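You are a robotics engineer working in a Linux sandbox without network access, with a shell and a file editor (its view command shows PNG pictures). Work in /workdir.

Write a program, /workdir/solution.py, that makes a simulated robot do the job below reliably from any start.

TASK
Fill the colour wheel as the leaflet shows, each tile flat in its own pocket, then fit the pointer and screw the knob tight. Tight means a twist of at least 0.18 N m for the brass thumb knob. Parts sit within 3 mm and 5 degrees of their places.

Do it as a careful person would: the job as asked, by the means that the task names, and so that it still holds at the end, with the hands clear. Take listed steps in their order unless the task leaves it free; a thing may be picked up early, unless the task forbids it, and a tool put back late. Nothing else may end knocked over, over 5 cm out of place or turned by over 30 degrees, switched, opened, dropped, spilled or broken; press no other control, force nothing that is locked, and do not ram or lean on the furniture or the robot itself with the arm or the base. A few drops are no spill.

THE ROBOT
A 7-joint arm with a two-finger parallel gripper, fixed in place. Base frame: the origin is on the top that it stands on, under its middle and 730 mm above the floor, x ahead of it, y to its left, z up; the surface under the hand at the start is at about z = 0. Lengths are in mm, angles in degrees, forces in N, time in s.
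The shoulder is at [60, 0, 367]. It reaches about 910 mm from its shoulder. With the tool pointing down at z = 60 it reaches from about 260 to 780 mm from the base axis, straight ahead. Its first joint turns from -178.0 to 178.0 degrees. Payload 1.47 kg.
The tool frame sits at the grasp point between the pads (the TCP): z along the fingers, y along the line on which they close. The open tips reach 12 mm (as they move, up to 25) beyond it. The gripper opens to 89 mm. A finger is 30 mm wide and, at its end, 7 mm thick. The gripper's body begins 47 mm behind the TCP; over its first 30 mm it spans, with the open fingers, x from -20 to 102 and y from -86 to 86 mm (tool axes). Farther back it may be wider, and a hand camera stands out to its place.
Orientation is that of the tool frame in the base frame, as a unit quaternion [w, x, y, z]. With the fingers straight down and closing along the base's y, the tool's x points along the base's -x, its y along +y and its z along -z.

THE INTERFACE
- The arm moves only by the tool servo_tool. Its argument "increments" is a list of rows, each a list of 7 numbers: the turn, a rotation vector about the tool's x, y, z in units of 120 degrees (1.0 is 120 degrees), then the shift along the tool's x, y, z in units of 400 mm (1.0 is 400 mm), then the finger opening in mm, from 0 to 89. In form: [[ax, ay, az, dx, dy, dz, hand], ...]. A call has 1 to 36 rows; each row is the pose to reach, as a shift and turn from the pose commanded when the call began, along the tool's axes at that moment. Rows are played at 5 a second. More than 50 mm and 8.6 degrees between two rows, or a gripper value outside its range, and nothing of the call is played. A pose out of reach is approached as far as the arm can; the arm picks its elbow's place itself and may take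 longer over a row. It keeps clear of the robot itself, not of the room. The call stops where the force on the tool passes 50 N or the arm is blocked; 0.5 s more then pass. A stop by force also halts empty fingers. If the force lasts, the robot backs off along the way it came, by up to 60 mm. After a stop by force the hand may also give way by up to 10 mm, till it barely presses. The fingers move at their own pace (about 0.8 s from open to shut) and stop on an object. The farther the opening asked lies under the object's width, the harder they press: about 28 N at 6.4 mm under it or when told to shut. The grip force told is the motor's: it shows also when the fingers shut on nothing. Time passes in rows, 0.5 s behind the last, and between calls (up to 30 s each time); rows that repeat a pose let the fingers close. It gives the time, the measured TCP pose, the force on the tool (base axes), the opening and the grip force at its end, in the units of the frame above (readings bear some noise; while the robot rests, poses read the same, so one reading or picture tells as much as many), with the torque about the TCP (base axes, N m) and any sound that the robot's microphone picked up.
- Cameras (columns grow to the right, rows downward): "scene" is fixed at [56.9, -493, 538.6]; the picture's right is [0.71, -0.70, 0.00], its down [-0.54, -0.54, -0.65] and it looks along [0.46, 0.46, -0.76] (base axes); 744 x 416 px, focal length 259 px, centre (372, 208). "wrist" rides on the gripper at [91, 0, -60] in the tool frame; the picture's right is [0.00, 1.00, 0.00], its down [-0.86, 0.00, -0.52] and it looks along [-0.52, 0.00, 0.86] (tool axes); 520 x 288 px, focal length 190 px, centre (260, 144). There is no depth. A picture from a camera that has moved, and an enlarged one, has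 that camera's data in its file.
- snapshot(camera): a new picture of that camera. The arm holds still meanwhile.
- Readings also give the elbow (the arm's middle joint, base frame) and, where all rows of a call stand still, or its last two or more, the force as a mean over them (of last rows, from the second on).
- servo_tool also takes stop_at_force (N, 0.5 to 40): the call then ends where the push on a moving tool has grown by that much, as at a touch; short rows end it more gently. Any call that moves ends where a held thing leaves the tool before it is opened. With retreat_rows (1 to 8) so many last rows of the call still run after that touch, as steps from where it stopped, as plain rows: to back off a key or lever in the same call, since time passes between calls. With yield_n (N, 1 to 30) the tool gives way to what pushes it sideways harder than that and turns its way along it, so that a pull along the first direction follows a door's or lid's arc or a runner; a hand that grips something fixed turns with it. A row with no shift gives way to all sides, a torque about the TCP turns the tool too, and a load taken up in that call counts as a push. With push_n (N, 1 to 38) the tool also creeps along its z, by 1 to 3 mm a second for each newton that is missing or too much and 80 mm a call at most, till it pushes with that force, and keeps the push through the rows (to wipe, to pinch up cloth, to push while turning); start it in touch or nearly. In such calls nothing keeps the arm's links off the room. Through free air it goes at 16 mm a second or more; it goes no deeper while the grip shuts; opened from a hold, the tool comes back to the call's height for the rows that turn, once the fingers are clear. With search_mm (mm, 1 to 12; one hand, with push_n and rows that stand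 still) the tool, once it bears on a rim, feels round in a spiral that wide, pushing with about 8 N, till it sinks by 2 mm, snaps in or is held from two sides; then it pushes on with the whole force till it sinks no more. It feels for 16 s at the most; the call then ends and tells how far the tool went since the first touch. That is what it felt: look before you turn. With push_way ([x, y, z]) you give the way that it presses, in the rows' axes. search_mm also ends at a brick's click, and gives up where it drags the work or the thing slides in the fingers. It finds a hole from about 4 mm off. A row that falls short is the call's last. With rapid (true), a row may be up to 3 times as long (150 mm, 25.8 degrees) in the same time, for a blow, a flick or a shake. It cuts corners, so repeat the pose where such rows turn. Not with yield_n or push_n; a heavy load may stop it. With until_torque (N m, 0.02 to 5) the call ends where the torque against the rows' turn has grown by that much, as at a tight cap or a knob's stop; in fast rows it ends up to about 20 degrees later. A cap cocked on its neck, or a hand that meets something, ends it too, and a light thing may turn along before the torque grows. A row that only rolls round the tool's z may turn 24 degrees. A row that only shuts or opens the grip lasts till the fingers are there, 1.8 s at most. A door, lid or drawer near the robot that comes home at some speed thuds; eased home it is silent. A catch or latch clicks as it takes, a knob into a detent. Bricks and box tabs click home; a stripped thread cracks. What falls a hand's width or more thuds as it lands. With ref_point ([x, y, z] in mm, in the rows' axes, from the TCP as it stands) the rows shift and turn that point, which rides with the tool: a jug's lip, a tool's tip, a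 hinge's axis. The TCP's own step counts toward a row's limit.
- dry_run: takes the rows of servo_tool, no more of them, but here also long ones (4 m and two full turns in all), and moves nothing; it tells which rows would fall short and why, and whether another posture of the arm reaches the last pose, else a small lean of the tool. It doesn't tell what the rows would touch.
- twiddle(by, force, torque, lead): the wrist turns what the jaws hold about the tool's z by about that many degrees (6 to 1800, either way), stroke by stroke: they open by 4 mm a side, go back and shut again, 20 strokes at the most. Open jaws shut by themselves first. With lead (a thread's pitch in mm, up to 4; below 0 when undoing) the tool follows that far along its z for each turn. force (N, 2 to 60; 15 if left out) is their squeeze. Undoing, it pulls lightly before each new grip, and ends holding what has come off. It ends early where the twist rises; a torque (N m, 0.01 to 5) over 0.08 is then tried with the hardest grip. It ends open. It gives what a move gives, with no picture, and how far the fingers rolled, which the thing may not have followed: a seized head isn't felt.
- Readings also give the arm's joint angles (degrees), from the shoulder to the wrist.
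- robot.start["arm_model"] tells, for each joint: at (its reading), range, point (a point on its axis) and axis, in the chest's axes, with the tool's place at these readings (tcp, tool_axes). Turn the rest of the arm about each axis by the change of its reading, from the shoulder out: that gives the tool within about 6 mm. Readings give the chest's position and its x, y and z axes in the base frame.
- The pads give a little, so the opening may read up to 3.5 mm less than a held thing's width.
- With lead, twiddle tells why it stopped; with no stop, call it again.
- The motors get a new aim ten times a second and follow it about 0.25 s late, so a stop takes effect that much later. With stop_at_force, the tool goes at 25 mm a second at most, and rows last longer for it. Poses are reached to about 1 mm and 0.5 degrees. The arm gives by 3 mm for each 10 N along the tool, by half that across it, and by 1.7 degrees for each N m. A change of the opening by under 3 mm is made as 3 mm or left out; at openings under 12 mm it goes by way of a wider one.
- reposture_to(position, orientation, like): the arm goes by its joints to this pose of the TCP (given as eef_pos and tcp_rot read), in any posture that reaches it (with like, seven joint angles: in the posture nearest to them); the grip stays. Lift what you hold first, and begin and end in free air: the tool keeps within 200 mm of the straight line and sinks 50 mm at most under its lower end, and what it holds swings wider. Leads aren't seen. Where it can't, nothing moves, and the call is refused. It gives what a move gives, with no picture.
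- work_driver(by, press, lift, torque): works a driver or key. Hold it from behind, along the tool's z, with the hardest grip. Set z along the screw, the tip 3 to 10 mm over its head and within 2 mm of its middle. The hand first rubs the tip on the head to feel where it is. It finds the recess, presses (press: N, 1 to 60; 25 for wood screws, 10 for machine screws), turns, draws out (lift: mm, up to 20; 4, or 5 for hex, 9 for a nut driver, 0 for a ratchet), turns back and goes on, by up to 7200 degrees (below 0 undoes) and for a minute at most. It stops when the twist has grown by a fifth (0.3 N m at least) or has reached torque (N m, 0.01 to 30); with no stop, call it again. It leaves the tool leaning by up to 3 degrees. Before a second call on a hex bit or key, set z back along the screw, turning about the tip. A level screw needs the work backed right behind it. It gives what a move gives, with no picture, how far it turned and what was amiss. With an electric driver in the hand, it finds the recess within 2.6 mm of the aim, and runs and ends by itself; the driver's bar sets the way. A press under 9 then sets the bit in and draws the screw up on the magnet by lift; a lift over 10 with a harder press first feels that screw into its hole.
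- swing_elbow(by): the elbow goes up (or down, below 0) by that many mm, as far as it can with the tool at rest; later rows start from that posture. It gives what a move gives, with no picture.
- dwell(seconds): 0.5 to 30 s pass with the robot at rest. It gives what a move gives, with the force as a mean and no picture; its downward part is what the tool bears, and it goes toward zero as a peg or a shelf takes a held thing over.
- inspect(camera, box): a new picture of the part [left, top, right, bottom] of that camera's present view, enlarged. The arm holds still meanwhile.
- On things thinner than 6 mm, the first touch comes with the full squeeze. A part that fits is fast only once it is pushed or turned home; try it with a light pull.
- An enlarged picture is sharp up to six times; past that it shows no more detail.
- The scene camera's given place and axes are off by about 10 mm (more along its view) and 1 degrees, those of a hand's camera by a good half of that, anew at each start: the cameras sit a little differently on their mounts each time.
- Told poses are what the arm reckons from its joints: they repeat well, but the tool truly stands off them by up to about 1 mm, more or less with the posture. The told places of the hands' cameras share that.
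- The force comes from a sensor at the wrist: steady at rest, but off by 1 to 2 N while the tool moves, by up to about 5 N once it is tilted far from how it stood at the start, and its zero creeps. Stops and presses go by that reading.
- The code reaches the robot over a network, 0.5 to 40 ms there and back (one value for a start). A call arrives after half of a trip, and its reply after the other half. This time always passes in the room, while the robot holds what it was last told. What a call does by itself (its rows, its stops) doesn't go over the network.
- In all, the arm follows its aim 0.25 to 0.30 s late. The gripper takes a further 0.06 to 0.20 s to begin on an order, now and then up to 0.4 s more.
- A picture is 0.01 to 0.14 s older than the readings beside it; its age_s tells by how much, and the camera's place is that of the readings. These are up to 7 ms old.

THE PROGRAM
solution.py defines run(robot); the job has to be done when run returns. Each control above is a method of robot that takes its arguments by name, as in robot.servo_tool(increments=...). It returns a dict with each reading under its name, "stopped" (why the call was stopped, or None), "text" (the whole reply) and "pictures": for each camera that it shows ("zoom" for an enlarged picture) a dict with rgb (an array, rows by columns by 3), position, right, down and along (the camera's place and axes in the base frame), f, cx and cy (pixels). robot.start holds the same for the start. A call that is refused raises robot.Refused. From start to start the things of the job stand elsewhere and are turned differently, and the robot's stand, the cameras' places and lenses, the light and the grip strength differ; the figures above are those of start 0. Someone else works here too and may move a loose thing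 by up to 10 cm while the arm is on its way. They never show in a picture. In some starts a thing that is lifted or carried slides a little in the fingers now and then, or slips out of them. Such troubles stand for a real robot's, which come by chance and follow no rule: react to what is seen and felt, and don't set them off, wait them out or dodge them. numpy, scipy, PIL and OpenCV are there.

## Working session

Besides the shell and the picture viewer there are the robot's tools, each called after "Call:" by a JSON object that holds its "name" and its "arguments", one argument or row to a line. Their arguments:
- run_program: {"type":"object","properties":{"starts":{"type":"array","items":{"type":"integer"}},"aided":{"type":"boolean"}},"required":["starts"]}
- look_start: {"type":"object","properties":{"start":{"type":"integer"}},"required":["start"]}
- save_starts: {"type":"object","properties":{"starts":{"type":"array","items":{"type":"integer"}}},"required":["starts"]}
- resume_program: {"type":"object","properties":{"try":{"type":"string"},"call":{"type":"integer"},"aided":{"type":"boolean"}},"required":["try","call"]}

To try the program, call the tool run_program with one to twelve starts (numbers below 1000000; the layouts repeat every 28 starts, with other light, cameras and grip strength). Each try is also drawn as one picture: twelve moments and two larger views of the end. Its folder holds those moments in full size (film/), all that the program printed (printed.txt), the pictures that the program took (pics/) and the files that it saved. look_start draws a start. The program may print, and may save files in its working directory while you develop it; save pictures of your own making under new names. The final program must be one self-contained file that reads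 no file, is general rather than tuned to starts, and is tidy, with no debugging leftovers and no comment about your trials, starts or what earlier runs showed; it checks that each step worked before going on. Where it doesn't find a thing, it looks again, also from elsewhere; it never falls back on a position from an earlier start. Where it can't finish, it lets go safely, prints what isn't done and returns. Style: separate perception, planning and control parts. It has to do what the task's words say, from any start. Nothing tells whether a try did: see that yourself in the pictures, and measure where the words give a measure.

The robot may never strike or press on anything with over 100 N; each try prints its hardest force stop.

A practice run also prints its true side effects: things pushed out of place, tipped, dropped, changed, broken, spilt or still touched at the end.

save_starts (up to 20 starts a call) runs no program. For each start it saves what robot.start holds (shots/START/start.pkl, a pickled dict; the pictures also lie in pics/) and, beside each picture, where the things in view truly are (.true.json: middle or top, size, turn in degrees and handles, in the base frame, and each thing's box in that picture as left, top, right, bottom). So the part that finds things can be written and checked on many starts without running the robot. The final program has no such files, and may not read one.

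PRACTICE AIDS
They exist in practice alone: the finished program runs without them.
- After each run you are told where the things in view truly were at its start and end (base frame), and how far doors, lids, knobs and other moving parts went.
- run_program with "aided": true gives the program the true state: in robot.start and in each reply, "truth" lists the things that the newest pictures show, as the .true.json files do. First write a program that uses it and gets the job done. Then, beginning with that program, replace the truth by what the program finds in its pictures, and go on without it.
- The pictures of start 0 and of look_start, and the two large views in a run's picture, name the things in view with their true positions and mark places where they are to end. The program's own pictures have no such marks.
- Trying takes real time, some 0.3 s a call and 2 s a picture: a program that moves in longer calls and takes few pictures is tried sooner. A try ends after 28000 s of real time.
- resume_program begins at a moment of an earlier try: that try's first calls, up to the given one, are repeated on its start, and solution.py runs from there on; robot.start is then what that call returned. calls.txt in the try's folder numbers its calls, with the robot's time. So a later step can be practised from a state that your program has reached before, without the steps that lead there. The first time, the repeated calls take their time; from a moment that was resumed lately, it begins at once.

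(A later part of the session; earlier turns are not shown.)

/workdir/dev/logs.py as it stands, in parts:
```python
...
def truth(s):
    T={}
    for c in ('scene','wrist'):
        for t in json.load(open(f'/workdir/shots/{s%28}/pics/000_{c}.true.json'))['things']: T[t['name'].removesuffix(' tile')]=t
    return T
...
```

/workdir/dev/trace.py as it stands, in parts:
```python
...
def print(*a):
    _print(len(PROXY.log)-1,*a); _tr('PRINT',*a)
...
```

```bash
cd /workdir/dev; cat src/40_planning.py
```

```text
# ======================================================================================
# Planning: reach and clearance
# ======================================================================================

DOWNWARD = turn(x=180)
ROW_SHIFT, ROW_TURN = 45.0, 8.0
CRUISE_HEIGHT = 100.0      # the hand and its load travel above this, and so above all loose things
BACK_OFF = 40.0            # the length of the straight way in to a grip and out of it
FINGER_GAP = 11.0          # the room beside each finger on the way in
TOOL_LEANS = (55, 45, 35, 20, 0)    # how far the tool may lean to set a part down, best first
REGRIP_COST = 45.0         # what it costs to set a part down and take it again


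class Arm:
    """The arm's kinematics, for many poses at once."""

    def __init__(self, start):
        model = start["arm_model"]
        chest = pose(np.array(start["chest axes"]).T, start["chest position"])
        self.rest = np.array(model["at"])
        self.limits = np.array(model["range"])
        self.points = apply(chest, model["point"])
        self.axes = unit(np.array(model["axis"]) @ chest[:3, :3].T)
        self.tool = chest @ pose(np.array(model["tool_axes"]).T, model["tcp"])
        self.shoulder = self.points[0]

    def forward(self, joints):
        """The tool's pose and each joint's point and axis."""
        rotation, offset = np.eye(3)[None], np.zeros((len(joints), 3))
        points, axes = [], []
        for angle, point, axis in zip(np.radians(joints - self.rest).T, self.points, self.axes):
            points.append(rotation @ point + offset)
            axes.append(np.broadcast_to(rotation @ axis, offset.shape))
            rotation = rotation @ Rotation.from_rotvec(angle[:, None] * axis).as_matrix()
            offset = points[-1] - rotation @ point
        moved = np.tile(np.eye(4), (len(joints), 1, 1))
        moved[:, :3, :3], moved[:, :3, 3] = rotation, offset
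        return moved @ self.tool, np.stack(points, 1), np.stack(axes, 1)

    def inverse(self, tools):
        """Elbow-up joint angles for these poses, the joints' points, and which are reached."""
        polar = self.to_polar(tools)
        joints = np.tile([0.0, 20, 0, 120, 0, 40, 0], (len(tools), 1))
        joints[:, 0], joints[:, 6] = polar[:, 0], -polar[:, 3]
        upright = 1e-4 * np.array([0, 0, 1, 0, 0.5, 0, 0])
        for _ in range(30):
            reached, points, axes = self.forward(joints)
            turned = tools[:, :3, :3] @ reached[:, :3, :3].transpose(0, 2, 1)
            error = np.c_[(tools - reached)[:, :3, 3] / 300, Rotation.from_matrix(turned).as_rotvec()]
            effect = np.concatenate([np.cross(axes, reached[:, None, :3, 3] - points) / 300, axes], 2)
            step = np.linalg.solve(effect @ effect.transpose(0, 2, 1) + np.diag(upright + 2e-3),
                                   effect @ error[..., None] - (upright * np.radians(joints))[..., None])
            step = np.degrees(step[..., 0])
            joints += step / np.maximum(1, np.abs(step).max(axis=1, keepdims=True) / 20)
            joints = np.clip(joints, self.limits[:, 0], self.limits[:, 1])
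        return joints, points, norm(error, axis=1) < 0.004

    def strain(self, joints):
        """A cost that grows as the arm nears its limits, stretches out or twists."""
        base, _, roll, elbow, forearm, _, hand = np.abs(joints.T)
        return (np.maximum(base - 125, 0) + np.maximum(elbow - 172, 0) * 2 + np.maximum(38 - elbow, 0) * 2
                + np.maximum(-35 - joints[:, 1], 0) + np.maximum(8 - joints[:, 5], 0) * 0.8
                + np.maximum(hand - 110, 0) * 0.5 + hand * 0.02 + (roll + forearm) * 0.08)

    def to_polar(self, tools):
        """Bearing, radius and height about the shoulder, the hand's twist, and its lean."""
        offsets = tools[:, :2, 3] - self.shoulder[:2]
        bearings = bearing(offsets.T)
        local = Rotation.from_euler("z", -bearings[:, None], degrees=True).as_matrix() @ tools[:, :3, :3]
        lean = unit(np.cross(-UP, local[:, :, 2])) * angle_between(-UP, local[:, :, 2])[:, None]
        upright = Rotation.from_rotvec(-lean, degrees=True).as_matrix() @ local
        return np.c_[bearings, norm(offsets, axis=1), tools[:, 2, 3],
                     bearing(upright[:, :, 0].T), lean[:, :2]]

    def from_polar(self, polar):
        around, radius, height, twist = polar[:, :4].T
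        rotations = (Rotation.from_euler("z", around[:, None], degrees=True)
                     * Rotation.from_rotvec(np.c_[polar[:, 4:], 0 * around], degrees=True)
                     * Rotation.from_euler("z", twist[:, None], degrees=True))
        tools = np.tile(np.eye(4), (len(polar), 1, 1))
        tools[:, :3, :3] = rotations.as_matrix() @ DOWNWARD[:3, :3]
        tools[:, :3, 3] = np.c_[self.shoulder[0] + radius * np.cos(np.radians(around)),
                                self.shoulder[1] + radius * np.sin(np.radians(around)), height]
        return tools


@dataclass
class Solid:
    """A box about its pose whose sides are grown by a radius; with no width, a cylinder."""
    pose: np.ndarray
    half: tuple
    radius: float = 0.0

    def distance(self, points):
        beyond = np.abs((points - self.pose[:3, 3]) @ self.pose[:3, :3]) - self.half
        sideways = (norm(np.maximum(beyond[..., :2], 0), axis=-1)
                    + np.minimum(beyond[..., :2].max(axis=-1), 0) - self.radius)
        return (np.hypot(np.maximum(sideways, 0), np.maximum(beyond[..., 2], 0))
                + np.minimum(np.maximum(sideways, beyond[..., 2]), 0))


def block(frame, xs, ys, zs):
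    low, high = np.array([xs, ys, zs], float).T
    return Solid(frame @ shift(*(low + high) / 2), tuple((high - low) / 2))


def cylinder(frame, radius, bottom, top):
    return Solid(frame @ shift(z=(bottom + top) / 2), (0, 0, (top - bottom) / 2), radius)


TABLE = block(np.eye(4), (-2000, 2000), (-2000, 2000), (-100, 0))
COLUMN = cylinder(shift(60, 0), 78, 100, 440)       # the arm keeps its own links clear of this
ROBOT_STAND = [COLUMN, block(np.eye(4), (-140, 140), (-135, 225), (70, 104)), cylinder(np.eye(4), 112, 0, 75),
               cylinder(shift(-100, 190), 50, 100, 1000)]


def wheel_solids(wheel):
    return [cylinder(wheel, WHEEL_RADIUS, 0, WALL_TOP), cylinder(wheel, PILLAR_RADIUS, 0, PILLAR_TOP),
            cylinder(wheel, STUD_RADIUS, 0, STUD_TOP)]


def part_solids(name, placed, doubt=0.0):
    if name == "pointer":
        return [block(placed, (-BLADE_LENGTH, BLADE_LENGTH), (-7 - doubt, 7 + doubt), (0, BLADE_THICKNESS)),
                cylinder(placed, HUB_RADIUS + doubt, 0, HUB_HEIGHT)]
    if name == "knob":
        return [cylinder(placed, KNOB_RADIUS + doubt, 0, KNOB_HEIGHT)]
    return [cylinder(placed, 22 + doubt, 0, TILE_THICKNESS), cylinder(placed, PEG_RADIUS + doubt, 0, PEG_TOP)]


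def leaflet_solid(leaflet, mat):
    """The leaflet with its stand; if it has not been seen, all the space where it may be."""
    if leaflet is None:
        return block(mat @ shift(0, MAT_SIZE[1] / 2 + 15, -MAT_TOP) @ turn(x=LEAFLET_LEAN),
                     (-290, 290), (0, LEAFLET_SIZE[1] + 25), (-250, 0))
    half = LEAFLET_SIZE[0] / 2 + 5
    return block(leaflet, (-half, half), (-10, LEAFLET_SIZE[1] + 5), (-250, 4))


def mat_solids(mat):
    """The mat, and the space well beyond it, where walls and other desk things may stand."""
    x, y = np.array(MAT_SIZE) / 2
    far, up = 2000, (-100, 2000)
    solids = [block(mat, (-x, x), (-y, y), (-MAT_TOP, 0)), block(mat, (-far, far), (y + 210, far), up)]
    for end in (mat, mat @ np.diag([-1.0, 1, 1, 1])):
        solids += [block(end, (x + 260, far), (-far, far), up), block(end, (x + 80, far), (y + 90, far), (0, 200))]
    return solids


def steps_between(start, end, longest=ROW_SHIFT, widest=ROW_TURN):
    """Poses along the straight way from start to end, no more than one row apart."""
    step = difference(start, end)
    count = int(np.ceil(max(norm(step[:3]) / longest, norm(step[3:]) / widest, 1e-3)))
    return [start @ nudge(step * k / count) for k in range(1, count + 1)]


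def sight_room(target, directions):
    """How far the lines of sight that leave a target in these directions pass from the robot's stand."""
    heights = np.array([90.0, 110, 160, 220, 300])[:, None, None] - target[2]
    points = target + directions * heights / np.maximum(directions[:, 2:], 0.2)
    return np.min([solid.distance(points) for solid in ROBOT_STAND], axis=(0, 1))


@dataclass
class Grip:
    """A tool pose in a part's frame, and the width that the pads meet there.

    The part swings by the turn given, in the tool frame, as they shut. A steady grip can fit it.
    """
    pose: np.ndarray
    width: float
    cost: float
    steady: bool = False
    swing: tuple = (0, 0, 0)

    @property
    def opening(self):
        return min(self.width + 2 * FINGER_GAP, WIDEST_OPENING)


def handle_grips(name):
    """The grips on a part's peg, hub or head, from all sides and at several pitches."""
    handle = handle_of(name)
    spins = (0, 180) if name == "pointer" else range(0, 360, 10)
    pitches = (0, 15, -15, 30, -30) + {"pointer": (), "knob": (45, 60, 75, 90, 125)}.get(name, (-38, 45))
    for pitch, spin in itertools.product(pitches, spins):
        sine, cosine = np.sin(np.radians(pitch)), np.cos(np.radians(pitch))
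        depth = (handle.finger_room - (15 - 10 * abs(sine)) * abs(sine)) / cosine if pitch < 60 else 0.0
        tool = (shift(z=handle.height) @ turn(z=spin) @ DOWNWARD @ turn(y=pitch)
                @ shift(10 * sine, 0, max(depth, 6.0) - finger_tip(handle.width)))
        steady = abs(pitch) <= (0 if name == "knob" else 30)
        yield Grip(tool, handle.width, 0.4 * abs(pitch) + 3 * steady * max(abs(pitch) - 15, 0), steady)


def plate_grips(name):
    """The grips on a tile that lies on its peg or on an edge.

    Held by its two faces, it can be turned over. Held across its rim, it can at least be moved.
    """
    outline = plate_outline(name) + (0, 0, TILE_THICKNESS / 2)
    for point, skew, roll in itertools.product(sample_outline(outline, 8.0)[0], (0, 12, 24), (90, -90)):
        depth = min(norm(point[:2]) - PEG_RADIUS - 1.5, 13.0)
        tool = (shift(*point) @ turn(z=bearing(point)) @ shift(-depth) @ turn(y=skew - 90) @ turn(z=roll)
                @ shift(z=-finger_tip(TILE_THICKNESS)))
        yield Grip(tool, TILE_THICKNESS, skew + 13 - depth, swing=(skew * np.sign(roll), 0, 0))
    inner, (outer, side, _) = outline[:, 0].min(), outline.max(axis=0)
    spans = [(outline[outline[:, 1].argmax(), 0], 2 * side, 0), ((inner + outer) / 2, outer - inner, 90)]
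    for (middle, width, spin), roll, pitch, depth in itertools.product(spans, (0, 180), range(0, 360, 15), (2, 8)):
        tool = (shift(middle, 0, TILE_THICKNESS / 2) @ turn(z=spin + roll) @ turn(y=pitch)
                @ shift(z=depth - finger_tip(width)))
        yield Grip(tool, width, 2 * REGRIP_COST - 3 * depth)


@dataclass
class Load:
    """The part in the hand: its grip, its pose in the tool frame, and its seat in the wheel's frame."""
    name: str
    grip: Grip
    held: np.ndarray
    seat: np.ndarray = None


class Planner:
    """Chooses poses and routes that the arm reaches and that keep clear of the given solids."""

    def __init__(self, arm):
        self.arm = arm

    def assess(self, tools, spheres, solids):
        """For each tool pose: the room between each solid and the spheres or the arm, and the strain."""
        joints, points, reached = self.arm.inverse(tools)
        centres = spheres[:, :3] @ tools[:, :3, :3].transpose(0, 2, 1) + tools[:, None, :3, 3]
        shoulder, elbow, wrist = points[:, 1], points[:, 3], points[:, 4]
        links = [(shoulder + 3 * elbow) / 4, elbow, (elbow + wrist) / 2, (elbow + 3 * wrist) / 4, wrist, points[:, 6]]
        centres = np.concatenate([centres, np.stack(links, 1)], 1)
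        radii = np.r_[spheres[:, 3], 70, 90, 55, 55, 55, 55]
        rooms = np.stack([solid.distance(centres) - radii for solid in solids], 1)
        rooms[:, [solid is COLUMN for solid in solids], len(spheres):] = np.inf
        return rooms.min(axis=2), np.where(reached, self.arm.strain(joints), np.inf)

    def viewpoint(self, mount, target, distance, slant, others, twist, spheres, solids):
        """A tool pose that shows the target above the fingers.

        The line of sight is about slant off the vertical and keeps away from the other directions.
        """
        sight = (mount @ turn(x=12))[:3, 2]
        leans = [(0, 0)] + [point[:2] for lean in (12, 24, 36, 48) for point in ring(lean, count=8)]
        offset = np.asarray(target[:2]) - self.arm.shoulder[:2]
        polar = np.array([(bearing(offset), 1, 0, spin, *lean)
                          for spin in np.arange(-120, 121, 15) for lean in leans])
        costs, poses = [], []
        for scale in (1.0, 1.3, 1.7):
            tools = self.arm.from_polar(polar)
            backwards = -tools[:, :3, :3] @ sight
            tools[:, :3, 3] = target + backwards * distance * scale - tools[:, :3, :3] @ mount[:3, 3]
            crowding = sum(np.maximum(slant + 5 - angle_between(backwards, other), 0) for other in others)
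            poses.append(tools)
            costs.append(np.abs(angle_between(backwards, UP) - slant) + 2 * crowding
                         + 2 * np.maximum(35 - sight_room(target, backwards), 0)
                         + 0.5 * norm(polar[:, 4:], axis=1) + 40 * (scale - 1)
                         + 0.15 * np.abs(self.arm.to_polar(tools)[:, 3] - twist))
        poses, costs = np.concatenate(poses), np.concatenate(costs)
        best, best_cost = None, np.inf
        for batch in np.array_split(np.argsort(costs), 20):
            if costs[batch[0]] >= best_cost:
                break
            rooms, strain = self.assess(poses[batch], spheres, solids)
            totals = np.where(rooms.min(axis=1) > 15, costs[batch] + strain, np.inf)
            if totals.min() < best_cost:
                best, best_cost = poses[batch[totals.argmin()]], totals.min()
        if best is None:
            raise Setback(f"no pose to look at {np.round(target)} from")
        return best

    def work_cost(self, tools, opening, solids, rise=5):
        """What it costs to work at each of these poses, drawn back from it, and raised above it."""
        stations = np.concatenate([tools, tools @ shift(z=-BACK_OFF), shift(z=rise) @ tools])
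        rooms, strain = self.assess(stations, hand_spheres(opening), solids)
        costs = np.where(rooms.min(axis=1) > 1, strain + np.maximum(10 - rooms, 0).sum(axis=1), np.inf)
        return costs.reshape(3, -1).max(axis=0)

    def choose_grip(self, name, part, seats, solids, tried):
        """The best grip on a part, and the seat it serves: None if it needs a second grip.

        Tool poses that were tried before are shunned, and make one more regrip less welcome.
        """
        grips = plate_grips(name) if is_toppled(name, part) else handle_grips(name)
        grips = [grip for grip in grips if (part @ grip.pose)[2, 2] < -0.3]
        if not grips:
            raise Setback(f"the {name} lies upside down")
        poses, openings, picking, steady = (np.array([getattr(grip, field) for grip in grips])
                                            for field in ("pose", "opening", "cost", "steady"))
        tools = part @ poses
        for opening in set(openings):
            picking[openings == opening] += self.work_cost(tools[openings == opening], opening, solids)
        for tool in tried:
            if norm(tool[:3, 3] - part[:3, 3]) < 60:
                picking += 0.4 * np.maximum(50 - angle_between(tools[:, :3, 0], tool[:3, 0]), 0)
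        if not np.isfinite(picking).any():
            raise Setback(f"no grip on the {name} is in reach")
        placing = np.full((len(seats) + 1, len(grips)), np.inf)
        placing[-1] = REGRIP_COST * (10 if name == "pointer" else 1 + len(tried))
        for row, seat in enumerate(seats if steady.any() else ()):
            placing[row, steady] = self.work_cost(seat @ poses[steady], openings[0] - FINGER_GAP, solids, rise=70)
        seat, grip = np.unravel_index((picking + placing).argmin(), placing.shape)
        return grips[grip], (*seats, None)[seat]

    def choose_rest(self, load, near, mat, solids):
        """A pose on a free patch of the mat where a load can be set down and taken again.

        It stands as upright there as the grip allows.
        """
        corners, fingers = np.vstack(convex_pieces(load.name)), load.held[2, :3]
        axis = unit(np.cross(fingers, -UP - 0.01 * load.held[0, :3]))
        standing = [solid for solid in solids if solid.pose[2, 3] > MAT_TOP]
        for tool_lean in TOOL_LEANS:
            lean = turn(*axis * max(angle_between(fingers, -UP) - tool_lean, 0))
            lean = shift(z=-apply(lean, corners)[:, 2].min()) @ lean
            reach = norm(corners[:, :2], axis=1).max() + (12 if tilt_of(lean) < 1 else 40)
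            spots = level_grid((0, 0), 420, 20, 0).reshape(-1, 3)
            spots = apply(mat, spots[(np.abs(spots[:, :2]) < np.array(MAT_SIZE) / 2 - reach).all(axis=1)])
            room = np.min([solid.distance(spots + 5 * UP) for solid in standing], axis=0)
            radius = norm(spots[:, :2] - self.arm.shoulder[:2], axis=1)
            costs = (3 * np.maximum(reach - room, 0) + 0.2 * np.maximum(np.abs(radius - 450) - 130, 0)
                     + 0.01 * norm(spots - near, axis=1))
            choices = list(itertools.product(np.argsort(costs)[:25], range(0, 360, 30)))
            rests = np.array([shift(*spots[spot]) @ turn(z=spin) @ lean for spot, spin in choices])
            totals = self.work_cost(rests @ inv(load.held), load.grip.opening, solids)
            if np.isfinite(totals).any():
                return rests[np.argmin(totals + [costs[spot] for spot, _ in choices])]
        raise Setback(f"no place to set the {load.name} down")

    def route(self, start, goal, spheres, solids):
        """The rows of a short way from start to goal, at cruising height and clear of the solids."""
        first, last = self.arm.to_polar(np.array([start, goal]))
        cruise = CRUISE_HEIGHT + max((spheres[:, 3] - spheres[:, :3] @ end[2, :3]).max() for end in (start, goal))
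        top = max(first[2], last[2], cruise)
        heights = sorted({cruise, top, top + 40, top + 100, max(top, 340)})
        shapes = itertools.product(heights, (0, 0.5, 1), (0, 80, -80), (0, 70))
        routes = [self.trace(first, last, *shape) for shape in shapes]
        lengths = [np.r_[0, np.cumsum(norm(np.diff(route[:, :3, 3], axis=0), axis=1))] for route in routes]
        effort = [length[-1] + 3 * route[:, 2, 3].max() for length, route in zip(lengths, routes)]
        best, least_lack = None, 8.0
        for index in np.argsort(effort, kind="stable"):
            route, length = routes[index], lengths[index][:, None]
            rooms, strain = self.assess(route, spheres, solids)
            wanted = np.minimum(rooms[0] + 0.1 * length, rooms[-1] + 0.1 * (length[-1] - length))
            lack = np.max(np.minimum(wanted, 12) - 2 - rooms) if np.isfinite(strain[1:]).all() else np.inf
            if lack < least_lack:
                best, least_lack = route, lack
            if lack <= 0:
                break
        if best is None:
            raise Setback(f"no clear way to {np.round(goal[:3, 3])}")
        return self.thin_out(best)

    def trace(self, first, last, height, curve, bow, stand_off):
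        """Close poses that rise to a height, cross over and come down.

        The crossing is straight at curve 0 and goes round the arm's base at 1, bowed outwards by bow.
        An end near the base is left or reached from stand_off farther out.
        """
        lifted, arrived = first.copy(), last.copy()
        for end in (lifted, arrived):
            end[1] += stand_off * (end[1] < 330)
            end[2] = max(end[2], height)
        ends = self.arm.from_polar(np.array([lifted, arrived]))
        count = int(max(apart(*ends)[0] / 12, np.abs(arrived - lifted)[[0, 3, 4, 5]].sum() / 2.5)) + 2
        part = np.linspace(0, 1, count)[:, None]
        across = lifted + (arrived - lifted) * part
        straight = self.arm.to_polar(ends[0] + (ends[1] - ends[0]) * part[..., None])
        straight[:, 0] = np.unwrap(straight[:, 0], period=360)
        if abs(straight[-1, 0] - arrived[0]) > 180:
            curve = 1
        across[:, :2] = curve * across[:, :2] + (1 - curve) * straight[:, :2]
        across[:, 1] += bow * np.sin(np.pi * part[:, 0]) * min(1, count / 15)
        rise = np.linspace(first, lifted, int(norm(lifted - first) / 12) + 2)
        fall = np.linspace(arrived, last, int(norm(last - arrived) / 12) + 2)
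        return self.arm.from_polar(np.vstack([rise, across, fall]))

    @staticmethod
    def thin_out(route):
        """Keeps poses a row apart, and the doubled ones that mark the corners."""
        rows = [route[0]]
        for here, onward in zip(route[1:], route[2:]):
            distance, angle = apart(rows[-1], onward)
            corner = max(apart(here, onward)) < 1e-3 and max(apart(rows[-1], here)) > 1e-3
            if distance > ROW_SHIFT or angle > ROW_TURN or corner:
                rows += [here] * (2 if corner else 1)
        return rows[1:] + [route[-1]]
```

```bash
cd /workdir/dev; cat src/34_parts.py src/36_close.py; cat t50.py t49.py t47.py t44.py
```

```text
# ======================================================================================
# Perception: the loose parts
# ======================================================================================

COMPASS = ring(1.0, count=32)[:, :2]


class Palette:
    """Tells colours apart in the light at hand, by taking the mat for grey."""

    def __init__(self, views, mat):
        self.mat = mat
        spots = level_grid((0, 0), 420, 12, 0).reshape(-1, 3)
        spots = apply(mat, spots[np.abs(spots[:, 1]) < MAT_SIZE[1] / 2 - 15])[None]
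        seen = np.vstack([view.read(view.rgb, view.project(spots))[view.shows(view.project(spots))]
                          for view in views]) + 1
        darker = seen[seen.min(axis=1) < np.percentile(seen.min(axis=1), 55)]
        self.gains = 1 / np.median(darker / darker.mean(axis=1, keepdims=True), axis=0)

    def colours(self, view, blur=0.8):
        return chroma(cv2.GaussianBlur(view.rgb, (0, 0), blur) * self.gains)

    def wood(self, view, colours):
        """The colour that the table has in this view."""
        usual = np.array([0.11, 0.29], np.float32)
        pixels = np.dstack(np.meshgrid(*(np.arange(0, size, 4) for size in colours.shape[1::-1])))
        beyond = (np.abs(apply(inv(self.mat), view.back_project(pixels, 0))[..., :2])
                  - np.array(MAT_SIZE) / 2).max(axis=2)
        picked = colours[::4, ::4][(beyond > 10) & (beyond < 200)]
        picked = picked[norm(picked - usual, axis=1) < 0.09]
        return np.median(picked, axis=0) if len(picked) > 200 else None


def off_paint(name, colours):
    """How far colours lie off a tile's hue, and how strong they are beside its paint."""
    paint = chroma(np.array(TILE_COLOURS[name], np.float32))
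    return colours @ unit(paint[::-1] * (-1, 1)), colours @ paint / (paint @ paint)


def colour_misfit(name, colour):
    """How unlike a tile's paint a colour is; gloss may make it paler, but keeps its hue."""
    sideways, strength = off_paint(name, colour)
    return float(np.hypot(sideways / 0.02, np.log(max(strength, 0.01)) / 0.25))


def brassiness(colours, wood):
    """Positive where the colour is a deeper or greener yellow than the table's."""
    deeper = (colours - (0.0, 0.17) if wood is None else colours - wood) @ unit(np.array([-0.35, 1.0]))
    return np.minimum(deeper - 0.055, colours[..., 1] - 0.8 * np.abs(colours[..., 0]))


def darkness(view):
    return -np.log(view.rgb.max(axis=2) + 12)


def mask_of(name, view, colours, wood, leeway):
    """Where a view has the look of this part, and the areas in square mm that it may cover."""
    if name == "pointer":
        dark = cv2.morphologyEx(cv2.GaussianBlur(darkness(view), (0, 0), 0.7), cv2.MORPH_TOPHAT,
                                np.ones_like(view.disc(36)))
        return ((dark > 0.3) & (colours @ (0.6, 0.8) < 0.13)).astype(np.uint8), (1200, 7000)
    if name == "knob":
        mask = cv2.morphologyEx((brassiness(colours, wood) > 0).astype(np.uint8), cv2.MORPH_CLOSE, view.disc(3))
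        cv2.drawContours(mask, cv2.findContours(mask, cv2.RETR_EXTERNAL, cv2.CHAIN_APPROX_NONE)[0], -1, 1, -1)
        return cv2.morphologyEx(mask, cv2.MORPH_OPEN, view.disc(5)), (350, 1600)
    sideways, strength = off_paint(name, colours)
    mask = (np.abs(sideways) < leeway * (0.04 if is_tint(name) else 0.06)) & (strength > 0.5) & (strength < 2)
    if wood is not None:
        mask &= norm(colours - wood, axis=2) > 0.04
    mask = cv2.morphologyEx(mask.astype(np.uint8), cv2.MORPH_CLOSE, np.ones((3, 3)))
    return cv2.morphologyEx(mask, cv2.MORPH_OPEN, view.disc(3, least=5)), (600, 7000)


@dataclass
class Blob:
    """A patch of a view that may be a part."""
    view: View
    outline: np.ndarray
    colour: np.ndarray
    place: np.ndarray

    def extents(self):
        """How far the patch reaches in each direction, and where nothing hides its end."""
        reach = self.outline @ COMPASS.T
        ends = self.outline[reach.argmax(axis=0)]
        return reach.max(axis=0), self.view.shows(ends[:, None] + 2.5 * COMPASS[::4]).all(axis=1)


def find_blobs(names, view, palette, wheel):
    """Yields the name and the patch for all that looks like one of these parts and shows well.

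    What a glossy tile mirrors shifts its hue, so each is also sought with more leeway.
    """
    colours = palette.colours(view)
    wood = palette.wood(view, colours)
    leeways = [(name, 1.0) for name in names] + [(name, 2.0) for name in names if name in TILE_COLOURS]
    for name, leeway in leeways:
        mask, (least, most) = mask_of(name, view, colours, wood, leeway)
        for contour in cv2.findContours(mask & view.free, cv2.RETR_EXTERNAL, cv2.CHAIN_APPROX_NONE)[0]:
            hull = cv2.convexHull(contour)[:, 0].astype(float)
            ground = view.back_project(hull, MAT_TOP + WALL_TOP + 4)
            if norm(ground.mean(axis=0)[:2] - wheel[:2, 3]) > RIM_INSIDE:
                ground = view.back_project(hull, MAT_TOP + 6)
            if least < cv2.contourArea(ground[:, :2].astype(np.float32)) < most:
                inside = cv2.drawContours(np.zeros_like(mask), [contour], 0, 1, -1) & mask
                blob = Blob(view, hull, np.median(colours[inside > 0], axis=0),
                            (ground.min(axis=0) + ground.max(axis=0)) / 2)
                if blob.extents()[1].mean() > 0.6:
                    yield name, blob


def lying_turns(tilts, spins):
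    """Orientations with each of the tilts in all directions, and each of the spins."""
    axes = [axis for tilt in tilts for axis in ring(tilt, count=12 if tilt % 180 else 1)]
    return np.array([turn(*axis) @ turn(z=spin) for axis in axes for spin in spins])


# The ways that parts may lie, each with how far its tilt may stray from level.
UPRIGHT_TILE = lying_turns((0, 20), range(0, 360, 10)), 15
TOPPLED_TILE = lying_turns((55, 90, 125, 147, 180), range(0, 360, 15)), 120
LYING = {"pointer": (lying_turns((0,), range(0, 180, 6)), 3), "knob": (lying_turns((0, 20, 40, 60, 90, 180), (0,)), 90)}


def fit_outline(name, blobs, count, toppled=False):
    """Poses at which a part fills the outlines of its patches, each with its misfit in mm."""
    turns, tilt_spread = LYING.get(name, TOPPLED_TILE if toppled else UPRIGHT_TILE)
    corners = np.vstack(convex_pieces(name))
    middle = (corners.min(axis=0) + corners.max(axis=0)) / 2
    anchor = np.mean([blob.place for blob in blobs], axis=0)
    extents = [blob.extents() for blob in blobs]

    def misses(points):
        return [((blob.view.project(points) @ COMPASS[clear].T).max(axis=-2) - reach[clear])
                * blob.view.pixel_size(blob.place) for blob, (reach, clear) in zip(blobs, extents)]

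    def cost(errors, axis):
        return np.log1p(errors ** 2).mean(axis=-1) + 0.03 * (angle_between(axis, UP) / tilt_spread) ** 2

    def refine(orientation):
        def placed(values):
            return shift(*anchor) @ nudge(values) @ orientation @ shift(*-middle)

        def residuals(values):
            return np.concatenate(misses(apply(placed(values), corners)))

        values = solve(residuals, np.zeros(6), (30, 30, 6 * len(blobs) ** 2, tilt_spread, tilt_spread, 20), 1.5)
        return placed(values), float(np.sqrt(np.expm1(cost(residuals(values), placed(values)[:3, 2]))))

    rough = misses((corners - middle) @ turns[:, :3, :3].transpose(0, 2, 1) + anchor)
    centred = [errors - errors @ COMPASS[clear] @ np.linalg.pinv(COMPASS[clear])
               for errors, (_, clear) in zip(rough, extents)]
    likeliest = np.argsort(cost(np.hstack(centred), turns[:, :3, 2]))[:count]
    return sorted((refine(turns[index]) for index in likeliest), key=lambda result: result[1])


@dataclass
class Sighting:
    """A part as one view shows it; the lower the doubt, the better shape and colour match."""
    name: str
    blob: Blob
    pose: np.ndarray
    doubt: float


def blade_contrast(view, placed):
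    """How much darker the pointer's middle line is than what lies on either side; a shadow's is not."""
    lines = view.project(apply(placed, [[(x, y, 3) for x in range(-60, 61, 10)] for y in (0, -24, 24)]))
    levels = [np.median(row[shown]) for row, shown in zip(view.read(darkness(view), lines), view.shows(lines))
              if shown.any()]
    return levels[0] - max(levels[1:]) if len(levels) == 3 else 0.0


def best_outline(name, blob, dropped):
    """The pose and the misfit that suit a patch best; a tile that was dropped may have toppled."""
    fits = fit_outline(name, [blob], 3)
    if dropped and name in TILE_COLOURS:
        fits += fit_outline(name, [blob], 4, toppled=True)
    return min(fits, key=lambda fit: fit[1])


def sight_parts(names, view, palette, wheel, accepts, dropped):
    """The sightings of these parts in a view, among the patches that the given function accepts."""
    sightings = []
    for name, blob in find_blobs(names, view, palette, wheel):
        colour_doubt = colour_misfit(name, blob.colour) if name in TILE_COLOURS else 0.0
        if colour_doubt < 4.5 and accepts(name, blob):
            placed, misfit = best_outline(name, blob, name in dropped)
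            allowed = (1.5 if name == "pointer" else 0.6) + 0.25 * view.pixel_size(blob.place)
            hidden = 1 - blob.extents()[1].mean()
            doubt = 0.6 * colour_doubt + misfit / allowed + 3 * hidden
            if (misfit < 2.5 * allowed and -15 < placed[2, 3] < 95
                    and (name != "pointer" or blade_contrast(view, placed) > 0.28)):
                sightings.append(Sighting(name, blob, placed, doubt))
    return sightings


def best_blob_near(name, view, palette, wheel, place, dropped):
    """Of the patches about this place, the one that has most nearly the part's shape, or None."""
    near = [blob for _, blob in find_blobs([name], view, palette, wheel) if norm(blob.place - place) < 40]
    return min(near, key=lambda blob: best_outline(name, blob, dropped)[1], default=None)


def assign_parts(names, sightings):
    """Shares the sighted things out among the parts, one each; gives each part's best sighting."""
    things = []
    for sighting in sorted(sightings, key=lambda sighting: sighting.doubt):
        if sighting.name in names:
            same = [thing for thing in things if norm(thing[0].blob.place - sighting.blob.place) < 24]
            if same:
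                same[0].append(sighting)
            else:
                things.append([sighting])
    unseen = 5.0
    doubts = [[min((s.doubt for s in thing if s.name == name), default=unseen) for thing in things]
              for name in names]
    doubts = np.minimum(np.reshape(doubts, (len(names), len(things))), unseen)
    return {names[row]: next(s for s in things[column] if s.name == names[row])
            for row, column in zip(*linear_sum_assignment(doubts)) if doubts[row, column] < unseen}


def least_agreement(name):
    """The share of its outline at which a part counts as seen; the pointer's shadow blurs much of it."""
    return 0.45 if name == "pointer" else 0.6


def silhouette(pieces, view, placed):
    """Samples on the outline that convex pieces show in a view, in their own frame."""
    samples = []
    for corners in pieces:
        pixels = view.project(apply(placed, corners)).astype(np.float32)
        hull = cv2.convexHull(pixels, clockwise=True, returnPoints=False)[:, 0]
        points, directions = sample_outline(corners[hull], 1.5)
        others = view.cover([other for other in pieces if other is not corners], placed)
        hidden = view.read(cv2.dilate(others, np.ones((5, 5))), view.project(apply(placed, points))[None])[0]
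        samples.append((points[hidden == 0], directions[hidden == 0]))
    return tuple(np.vstack(part) for part in zip(*samples))


def likeness(name, view, palette, placed):
    """An image that is higher on this part than on what lies around it."""
    if name == "pointer":
        return 0.6 * darkness(view)
    colours = palette.colours(view, blur=0.5)
    if name == "knob":
        return 4 * brassiness(colours, palette.wood(view, colours))
    inside = colours[view.cover(convex_pieces(name), placed) & view.free > 0]
    if len(inside) < 50:
        raise Setback(f"the {name} is out of sight")
    paint = np.median(inside, axis=0)
    if colour_misfit(name, paint) > 5:
        paint = chroma(np.array(TILE_COLOURS[name], np.float32))
    return -np.minimum(norm(colours - paint, axis=2) / min(norm(paint), 0.35), 1.1) ** 2


def fit_part(name, views, palette, place, spread, reaches, pieces=None):
    """Fits the parameters of place, which gives a part's pose, to its outline in close views.

    Views from different postures disagree by about a millimetre, so each may shift the part a little.
    """
    count = len(spread)
    slack = [1.0 if len(views) > 1 else 0.01] * 3 * len(views)
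    start = place(np.zeros(count))
    images = [likeness(name, view, palette, start) for view in views]
    paints = [view.rgb if name == "pointer" else opponents(view.rgb * palette.gains) for view in views]
    pieces = pieces or convex_pieces(name)

    def search(poses, reach):
        return [find_edges(view, image, silhouette(pieces, view, at), at, reach, 0.08).centred(paint)
                for view, image, paint, at in zip(views, images, paints, poses)]

    def place_in_views(values):
        common = place(values[:count])
        return [shift(*offset) @ common for offset in values[count:].reshape(-1, 3)]

    values, shares = fit_edges(search, place_in_views, [*spread, *slack], reaches)
    return place(values[:count]), np.mean(shares)


def refine_lying(name, views, palette, guess, spread=(5, 5, 5, 10, 10, 10)):
    """The pose of a part near a guess, and the share of its outline that agrees."""
    middle = shift(z=handle_of(name).height / 2)
    return fit_part(name, views, palette, lambda step: guess @ middle @ nudge(step) @ inv(middle),
                    spread, (5, 3, 2, 1.2))


def shows_wrong_face(name, view, placed):
    """Whether a view has fine print where a tile at this pose would show its plain back, or the reverse."""
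    facing = angle_between(placed[:3, 2], view.eye - placed[:3, 3])
    if name not in TILE_COLOURS or 60 < facing < 120:
        return False
    face = plate_outline(name, 3.0) + (0, 0, TILE_THICKNESS * (facing < 90))
    grey = view.rgb.mean(axis=2).astype(np.uint8)
    plain = cv2.medianBlur(grey, len(view.disc(8))).astype(float)
    marks = (np.abs(grey - plain) > 6 + 0.15 * plain)[view.cover([face], placed) & view.free > 0]
    return (marks.sum() > 0.012 * len(marks)) != (facing < 90)


def distinct(name, poses):
    """The poses that are turned differently from all before them."""
    axes = [placed[:3, 2:3] if name == "knob" else placed[:3, :3] for placed in poses]
    return [placed for index, placed in enumerate(poses)
            if all(np.abs(axes[index] - other).max() > 0.2 for other in axes[:index])]


def measure_part(name, blobs, palette):
    """The pose that best explains a part's patches in views from several sides, and its agreement."""
    views = [blob.view for blob in blobs]

    def best_from(guesses):
        fits = [refine_lying(name, views, palette, guess) for guess in distinct(name, guesses)[:6]]
        fits = [(placed, share - 0.4 * np.mean([shows_wrong_face(name, view, placed) for view in views]))
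                for placed, share in fits]
        return max(fits, key=lambda fit: fit[1] - min(tilt_of(fit[0]), 90) / 1000)

    part, share = best_from([guess for guess, _ in fit_outline(name, blobs, 50 if name == "knob" else 8)])
    if name in TILE_COLOURS and (share < 0.8 or tilt_of(part) > 25):
        flipped = part @ shift(z=TILE_THICKNESS) @ turn(x=180)
        return best_from([part, flipped] + [guess for guess, _ in fit_outline(name, blobs, 24, toppled=True)])
    return part, share


def refine_seated(name, view, palette, seat):
    """The pose of a part near its seat; of a tile, only what stands above the walls is matched."""
    pieces = convex_pieces(name)
    if name in TILE_COLOURS:
        pieces[0][:, 2] = np.maximum(pieces[0][:, 2], WALL_TOP - POCKET_FLOOR - 0.5)
    return fit_part(name, [view], palette, lambda step: seat @ nudge(step),
                    (2, 2, 0.5, 1, 1, 4), (4, 2, 1.2), pieces)


def refine_held(name, view, palette, held, looseness=1.0):
    """The pose in the tool frame of a part that may have slid or swung between the pads."""
    pinch = shift(*apply(held, (0, 0, handle_of(name).height)))

    def place(step):
        return view.tool @ pinch @ shift(*step[:3]) @ turn(y=step[3]) @ inv(pinch) @ held @ turn(z=step[4])

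    spread = (1.0 * looseness, 0.3, 0.15 * looseness ** 2, 0.5 * looseness ** 2, 3 * looseness)
    placed, share = fit_part(name, [view], palette, place, spread, (3 * looseness, 2 * looseness, 2, 1.2))
    return inv(view.tool) @ placed, share


from t42 import *
import collections
from scipy.spatial import ConvexHull
def attitudes(name):
    P=np.vstack(convex_pieces(name));H=ConvexHull(P);out=[]
    for d in ((1,0),(-1,0),(-np.sin(np.radians(30 if is_tint(name) else 15)),np.cos(np.radians(30 if is_tint(name) else 15)))):
        d=np.r_[d,0];e=(plate_outline(name)@d).max()-7;a=180-np.degrees(np.arctan2(17,e))
        out.append(turn(*np.cross(UP,d)*a))
    out+= [turn(x=180),turn(y=90)]
    return [shift(z=-apply(R,P)[:,2].min())@R for R in out]
if __name__=='__main__':
  rng=np.random.default_rng(0)
  g=[g for g in plate_grips('red') if g.swing[0]][:4]
  for x in g:
    tips=shift(z=finger_tip(8));h=tips@turn(*x.swing)@inv(x.pose@tips);print(h[:3,2],x.swing)
  for ck in sys.argv[1:]:
    job=unck(glob.glob(ck)[0]);job.planner=Planner(job.arm);site=job.site;name=site.unfitted()[0];S=site.solids(name);C=collections.Counter()
    st=[s for s in S if s.pose[2,3]>MAT_TOP]
    for k in range(40):
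        while True:
            p=apply(site.mat,(rng.uniform(-420,420),rng.uniform(-160,160),0))
            if min(s.distance(p+5*UP) for s in st)>22 and norm(p[:2])<760: break
        a=rng.choice([0,0,0,1,2,3,4]);part=shift(*p)@turn(z=rng.uniform(0,360))@attitudes(name)[a]
        try:
            g,_=job.planner.choose_grip(name,part,[np.eye(4)],S,[])
            tips=shift(z=finger_tip(g.width));load=Load(name,g,tips@turn(*g.swing)@inv(g.pose@tips))
            rest=job.planner.choose_rest(load,p,site.mat,S)
            C[(int(a),'face%d'%abs(g.swing[0]) if g.width==8 else 'rim%d'%g.width,int(round(tilt_of(rest)/5)*5))]+=1
        except Setback as e: C[(int(a),str(e)[:10])]+=1
    print(name,sorted(C.items(),key=str))
from logs import *
import collections,time
for run in sys.argv[2:]:
    L,N,V,pal=full(run);d=glob.glob(f'/workdir/runs/*{run}')[-1];wheel=[n for n in N if n['kind']=='mount'][-1]['wheel']
    cnt={int(l.split()[0]):int(re.search(r' (\d) \[',l).group(1)) for l in open(d+'/trace.txt') if ' measure ' in l}
    out=[]
    for n in N:
        if n['kind']=='measure' and n['name'] in TILE_COLOURS and re.search(sys.argv[1],n['name']):
            c=n['call'];idx=[i for i in sorted(V) if i<=c and L[i][0]=='inspect'][-cnt[c]:]
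            bl=[best_blob_near(n['name'],V[i],pal,wheel,n['pose'][:3,3],tilt_of(n['pose'])>28) for i in idx];bl=[b for b in bl if b]
            if len(bl)<2: out.append('NOBLOB');continue
            t=time.time();p,s=measure_part(n['name'],bl,pal)
            if tilt_of(p)>25 or s<0.9 or apart(p,n['pose'])[1]>3: out.append('%d %s n%d z%.0f tilt %.0f>%.0f sh %.2f>%.2f %.1fs'%(c,n['name'],len(bl),p[2,3],tilt_of(n['pose']),tilt_of(p),n['share'],s,time.time()-t))
    print(run[-2:],'; '.join(out))
from logs import *
# t47.py run call...: views used by the measure note at that call, with outline
L,N,V,pal=full(sys.argv[1]);ims=[]
for c in map(int,sys.argv[2:]):
    n=[n for n in N if n['kind']=='measure' and n['call']==c][-1]
    idx=[i for i in sorted(V) if i<=c and L[i][0]=='inspect'][-4:]
    for i in idx:
        v=V[i];ims.append(crop(v,[(sil(n['name'],v,n['pose']),(0,255,0))],apply(n['pose'],(0,0,8)),{'pointer':110,'knob':28}.get(n['name'],50)))
mont(ims,4)
from logs import *
ims=[]
for a in sys.argv[2:]:
    run,calls=a.split(':');L,N=load(run)
    for c in calls.split(','):
        i=int(c)
        while not L[i][2].get('pictures'): i-=1
        im=list(L[i][2]['pictures'].values())[0]['rgb'][...,::-1].copy(); im=(255*(im/255.)**0.8).astype('u1'); cv2.putText(im,f'{run[-2:]}:{i}',(5,20),0,0.7,(0,255,0),2); ims.append(im)
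mont(ims,int(sys.argv[1]))
```

```bash
cd /workdir/dev; cat src/30_perception.py; cat logs.py; ls ../shots | wc -l
```

```text
# ======================================================================================
# Perception: pictures and edges
# ======================================================================================

def camera_pose(picture):
    axes = np.array([picture["right"], picture["down"], picture["along"]], float).T
    return pose(Rotation.from_matrix(axes).as_matrix(), picture["position"])


def fill_hull(mask, pixels, value):
    corners = np.round(np.clip(pixels, -4000, 4000) * 16).astype(np.int32)
    cv2.fillConvexPoly(mask, cv2.convexHull(corners), value, shift=4)


class View:
    """A picture, the pose of its camera and the mask of what the fingers leave free."""

    def __init__(self, picture, camera, tool=None, opening=None):
        self.rgb = picture["rgb"].astype(np.float32)
        self.camera, self.tool = camera, tool
        self.focal = picture["f"]
        self.centre = np.array([picture["cx"], picture["cy"]]) - 0.5
        self.free = np.zeros(self.rgb.shape[:2], np.uint8)
        self.free[2:-2, 2:-2] = 1
        if tool is not None:
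            for corners in finger_boxes(opening):
                fill_hull(self.free, self.project(apply(tool, corners)), 0)

    @property
    def eye(self):
        return self.camera[:3, 3]

    def project(self, points):
        local = (points - self.eye) @ self.camera[:3, :3]
        return self.centre + self.focal * local[..., :2] / np.maximum(local[..., 2:], 1.0)

    def pixel_size(self, points):
        """The width of a pixel in mm at the distance of each point."""
        return np.maximum((points - self.eye) @ self.camera[:3, 2], 1.0) / self.focal

    def disc(self, diameter, least=3):
        """A round kernel about this many mm wide on the table in the middle of the picture."""
        middle = self.back_project(np.array(self.free.shape[::-1]) / 2, MAT_TOP)
        size = int(np.clip(diameter / self.pixel_size(middle), least, 61)) | 1
        return cv2.getStructuringElement(cv2.MORPH_ELLIPSE, (size, size))

    def back_project(self, pixels, height):
        """Where the rays through these pixels meet a level plane."""
        slopes = (np.asarray(pixels) - self.centre) / self.focal
        rays = np.concatenate([slopes, np.ones_like(slopes[..., :1])], -1) @ self.camera[:3, :3].T
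        return self.eye + rays * (height - self.eye[2]) / np.minimum(rays[..., 2:], -1e-3)

    def read(self, image, pixels):
        """The values of an image of this view at an array of pixels, rows by columns by 2."""
        pixels = np.clip(pixels, -9, 9999).astype(np.float32)
        return cv2.remap(image, pixels, None, cv2.INTER_LINEAR)

    def shows(self, pixels):
        return self.read(self.free, pixels) > 0

    def cover(self, pieces, placed):
        """The mask of the pixels that convex pieces cover at this pose."""
        mask = np.zeros_like(self.free)
        for corners in pieces:
            fill_hull(mask, self.project(apply(placed, corners)), 1)
        return mask

    def without(self, pieces, placed):
        """This view with whatever lies behind the pieces left out."""
        rest = copy.copy(self)
        rest.free = self.free & ~cv2.dilate(self.cover(pieces, placed), self.disc(4))
        return rest


def level_grid(centre, half_width, step, height):
    """A square grid of points at one height; rows follow x and columns follow y."""
    offsets = np.arange(-half_width, half_width + step / 2, step)
    xs, ys = np.meshgrid(centre[0] + offsets, centre[1] + offsets, indexing="ij")
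    return np.dstack([xs, ys, np.full_like(xs, height)])


def opponents(rgb):
    """Two colour values, red-green and yellow-blue, that are zero on all greys."""
    return rgb @ np.array([[0.707, -0.707, 0.0], [0.408, 0.408, -0.816]], np.float32).T


def chroma(rgb):
    """The opponent values in a scale that shade hardly changes."""
    return opponents(rgb) / (rgb.max(axis=-1, keepdims=True) + 8)


def brightness(view):
    """The logarithm of the weakest colour channel: high on white things only."""
    return np.log(view.rgb.min(axis=2) + 30)


@dataclass
class Edges:
    """Model points, each with the place in a view where its edge was seen."""
    view: View
    points: np.ndarray
    pixels: np.ndarray
    normals: np.ndarray
    sought: int

    def errors(self, placed):
        """By how many mm the model, placed at this pose, misses the edges."""
        points = apply(placed, self.points)
        misses = np.sum((self.view.project(points) - self.pixels) * self.normals, axis=1)
        return misses * self.view.pixel_size(points)

    def centred(self, image):
        """These edges, each moved to the middle of its step in an image that blurs evenly."""
        if not len(self.pixels):
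            return self
        offsets = np.arange(-3.0, 3.1, 0.5)
        lines = self.pixels[:, None] + self.normals[:, None] * offsets[:, None]
        profiles = self.view.read(cv2.GaussianBlur(image, (0, 0), 0.5), lines)
        profiles -= profiles[:, :1]
        step = profiles[:, -1:]
        inside = np.sum(profiles * step, axis=2) / (np.sum(step ** 2, axis=2) + 1e-3)
        moves = offsets[-1] + 0.25 - 0.5 * np.clip(inside, 0, 1).sum(axis=1)
        return replace(self, pixels=self.pixels + self.normals * np.clip(moves, -2, 2)[:, None])

    def agreement(self, placed, tolerance):
        """The share of the edges sought that lie where the model has them."""
        limits = np.maximum(tolerance, 0.9 * self.view.pixel_size(apply(placed, self.points)))
        return np.sum(np.abs(self.errors(placed)) < limits) / max(self.sought, 20)


def find_edges(view, image, samples, placed, reach, least_step):
    """Looks within reach across each model edge for a step up of the image towards its left."""
    points, directions = samples
    world = apply(placed, points)
    pixels = view.project(world)
    along = unit(view.project(apply(placed, points + 0.1 * directions)) - pixels)
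    normals = np.c_[along[:, 1], -along[:, 0]]
    reaches = np.clip(reach / view.pixel_size(world), 1.5, 40)
    offsets = np.arange(-np.ceil(reaches.max()) - 1.5, np.ceil(reaches.max()) + 1.6, 0.5)
    lines = pixels[:, None] + normals[:, None] * offsets[:, None]
    profiles = sum(view.read(image, lines + side * along[:, None]) for side in (-1.2, 0, 1.2)) / 3
    free = view.shows(lines)
    steps = np.where(free[:, 4:] & free[:, :-4], profiles[:, 4:] - profiles[:, :-4], np.inf)
    before, step, after = steps[:, :-2], steps[:, 1:-1], steps[:, 2:]
    nearness = 1 - 0.6 * (offsets[3:-3] / reaches[:, None]) ** 2
    peaks = np.isfinite(step) & (step >= before) & (step > after) & (step > least_step)
    scores = np.where(peaks & (nearness > 0.39), step, 0) * nearness
    visible = free[:, len(offsets) // 2]
    rows = np.flatnonzero((scores.max(axis=1) > 0) & visible)
    best = rows, scores[rows].argmax(axis=1)
    fine = 0.25 * (before[best] - after[best]) / (before[best] - 2 * step[best] + after[best])
    seen = pixels[rows] + normals[rows] * (offsets[3:-3][best[1]] + fine)[:, None]
    return Edges(view, points[rows], seen, normals[rows], int(visible.sum()))


def fit_edges(search, place, spread, reaches):
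    """Fits parameters so that a model meets its edges, searching ever closer round it.

    place(values) gives the model's pose for each view; search(poses, reach) gives the Edges
    of each view. Returns the values and, for each view, the share of edges that agree.
    """
    values = np.zeros(len(spread))
    for reach in reaches:
        found = search(place(values), reach)

        def residuals(trial):
            return np.concatenate([edges.errors(at) for edges, at in zip(found, place(trial))])

        values = solve(residuals, values, spread, tolerance=reach / 5)
    return values, [edges.agreement(at, reaches[-1] / 2) for edges, at in zip(found, place(values))]


def level_nudge(values):
    return shift(values[0], values[1]) @ turn(z=values[2])


import pickle,glob,sys,json,re
sys.path.insert(0,'/workdir/dev')
from sol import *
np.set_printoptions(precision=2,suppress=True,linewidth=170)
def load(run):
    d=glob.glob(f'/workdir/runs/*{run}')[-1] if not run.startswith('/') else run
    L=pickle.load(open(d+'/log.pkl','rb'));N=pickle.load(open(d+'/notes.pkl','rb'))
    for n,k,r in L:
        for p in (r.get('pictures') or {}).values(): p['rgb']=cv2.imdecode(p['rgb'],1)
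    return L,N
def tool_of(r): return pose(Rotation.from_quat(np.roll(r['tcp_rot'],-1)).as_matrix(),r['eef_pos'])
def views_of(L,err,tm=None):
    st=L[0][2];tm=inv(tool_of(st))@camera_pose(st['pictures']['wrist']) if tm is None else tm;out={};op=89
    for i,(n,k,r) in enumerate(L):
        op=r.get('opening',op)
        if 'eef_pos' in r: T=tool_of(r)
        if i and r.get('pictures'):
            p=list(r['pictures'].values())[0];c=camera_pose(p)
            out[i]=View(p,c) if k.get('camera')=='scene' else View(p,T@tm@err,T,op)
    return out
def bgr(v,sc=1):
    im=v.rgb[...,::-1].astype('u1').copy()
    return im if sc==1 else cv2.resize(im,None,fx=sc,fy=sc,interpolation=cv2.INTER_CUBIC)
def mont(ims,cols,f='/workdir/dev/a.png'):
    h,w=ims[0].shape[:2];ims=[cv2.resize(i if i.ndim==3 else cv2.cvtColor(i,cv2.COLOR_GRAY2BGR),(w,h),interpolation=cv2.INTER_AREA) for i in ims]
    while len(ims)%cols: ims.append(np.zeros_like(ims[0]))
    cv2.imwrite(f,np.vstack([np.hstack(ims[i:i+cols]) for i in range(0,len(ims),cols)]))
def truth(s):
    T={}
    for c in ('scene','wrist'):
        for t in json.load(open(f'/workdir/shots/{s%28}/pics/000_{c}.true.json'))['things']: T[t['name'].removesuffix(' tile')]=t
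    return T
def dots(im,v,P,col=(0,255,0),sc=1,r=0.8):
    for u in (v.project(P)+.5)*sc-.5:
        if abs(u).max()<1e4: cv2.circle(im,(int(u[0]*16),int(u[1]*16)),int(r*16),col,-1,cv2.LINE_AA,4)
    return im
def full(run):
    L,N=load(run);err=[n for n in N if n['kind']=='mount'][-1]['mount_error'];V=views_of(L,err);s=[n for n in N if n['kind']=='site'][-1]
    pal=Palette.__new__(Palette);pal.mat=s['mat'];pal.gains=s['gains'];return L,N,V,pal
def recal(run):
    L,N,V,pal=full(run);V=views_of(L,np.eye(4));views=[V[i] for i in sorted(V) if V[i].tool is not None][:5]
    e,w,s=calibrate_mount(views,[find_wheel(v) for v in views]);return L,N,views_of(L,e),pal
def crop(v,marks,centre,half,size=390,sc=5):
    im=bgr(v,sc);im=(255*(im/255.)**0.7).astype('u1')
    for P,col in marks: dots(im,v,P,col,sc,r=1.6*half/24/v.pixel_size(centre)/6+0.4)
    u=(v.project(centre)+.5)*sc;h=int(half/v.pixel_size(centre)*sc)
    return cv2.resize(cv2.getRectSubPix(im,(2*h,2*h),tuple(u)),(size,size),interpolation=cv2.INTER_AREA)
def sil(name,v,at): return apply(at,silhouette(convex_pieces(name),v,at)[0])
28
```

```bash
cd /workdir/dev; python t47.py 027_start63 547 567 589 614; cat t42.py; python - <<'E'
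from logs import *
for s in (9,):
    T=truth(s); print({k:v for k,v in T['red orange'].items()})
E
```

```text
from logs import *
import gzip
def unck(path):
    import sol
    class U(pickle.Unpickler):
        def persistent_load(s,p): return None if p in('robot','rgb') else getattr(sol,p[4:])
    return U(gzip.open(path,'rb')).load()
def knob_yaw(v,seat,Ns=(16,)):
    # radial profile of the near lower edge and the far upper edge, back-projected to their heights
    rgb=cv2.GaussianBlur(v.rgb,(0,0),0.7); yel=(rgb[...,0]+rgb[...,1])/2-rgb[...,2]
    toward=bearing(v.eye-seat[:3,3]); out=[]
    ang=toward+np.arange(-42,42.1,0.75); rr=np.arange(11.5,16,0.05)
    P=seat[:3,3]+np.stack([np.cos(np.radians(ang))[:,None]*rr,np.sin(np.radians(ang))[:,None]*rr,np.full((len(ang),len(rr)),STEM_HEIGHT+1.5)],-1)
    pr=v.read(yel,v.project(P)); g=-np.gradient(cv2.GaussianBlur(pr,(0,0),1.5),axis=1); r=rr[g.argmax(1)]
    res=[]
    for n in Ns:
        a=np.radians(ang);A=np.c_[np.ones_like(a),np.cos(a),np.sin(a),np.cos(2*a),np.sin(2*a),np.cos(n*a),np.sin(n*a)]
        c=np.linalg.lstsq(A,r,rcond=None)[0];res.append((n,round(float(np.hypot(*c[-2:])),3),round(float(np.degrees(np.arctan2(c[-1],c[-2]))/n),1),round(float((r-A@c).std()),3)))
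    return res
if __name__=='__main__':
    job=unck('/workdir/runs/019_start6/ck_130_tighten.pkl')
    L,N=load(sys.argv[1]);V=views_of(L,job.hand.mount_error,job.hand.told_mount)
    for i,(n,k,r) in enumerate(L):
        if n=='inspect' and k['box'][2]-k['box'][0]<160:
            w=[x for x in N if x['kind']=='wheel' and x['call']<=i][-1]['pose']
            v=V[i];print(i,'tool',round(bearing(v.tool[:,0]),1),'wheel',round(bearing(w[:,0]),1),knob_yaw(v,laid_flat(w,MAT_TOP)@seat_of('knob'),(14,16,18)))
{'name': 'red orange tile', 'centre': [812.0, 325.0, 22.0], 'size': [61.0, 47.0, 25.0], 'yaw': 59.0, 'tilt': 26, 'foot_top_z': [-5.0, 48.0], 'box': [387, 209, 409, 224]}
```

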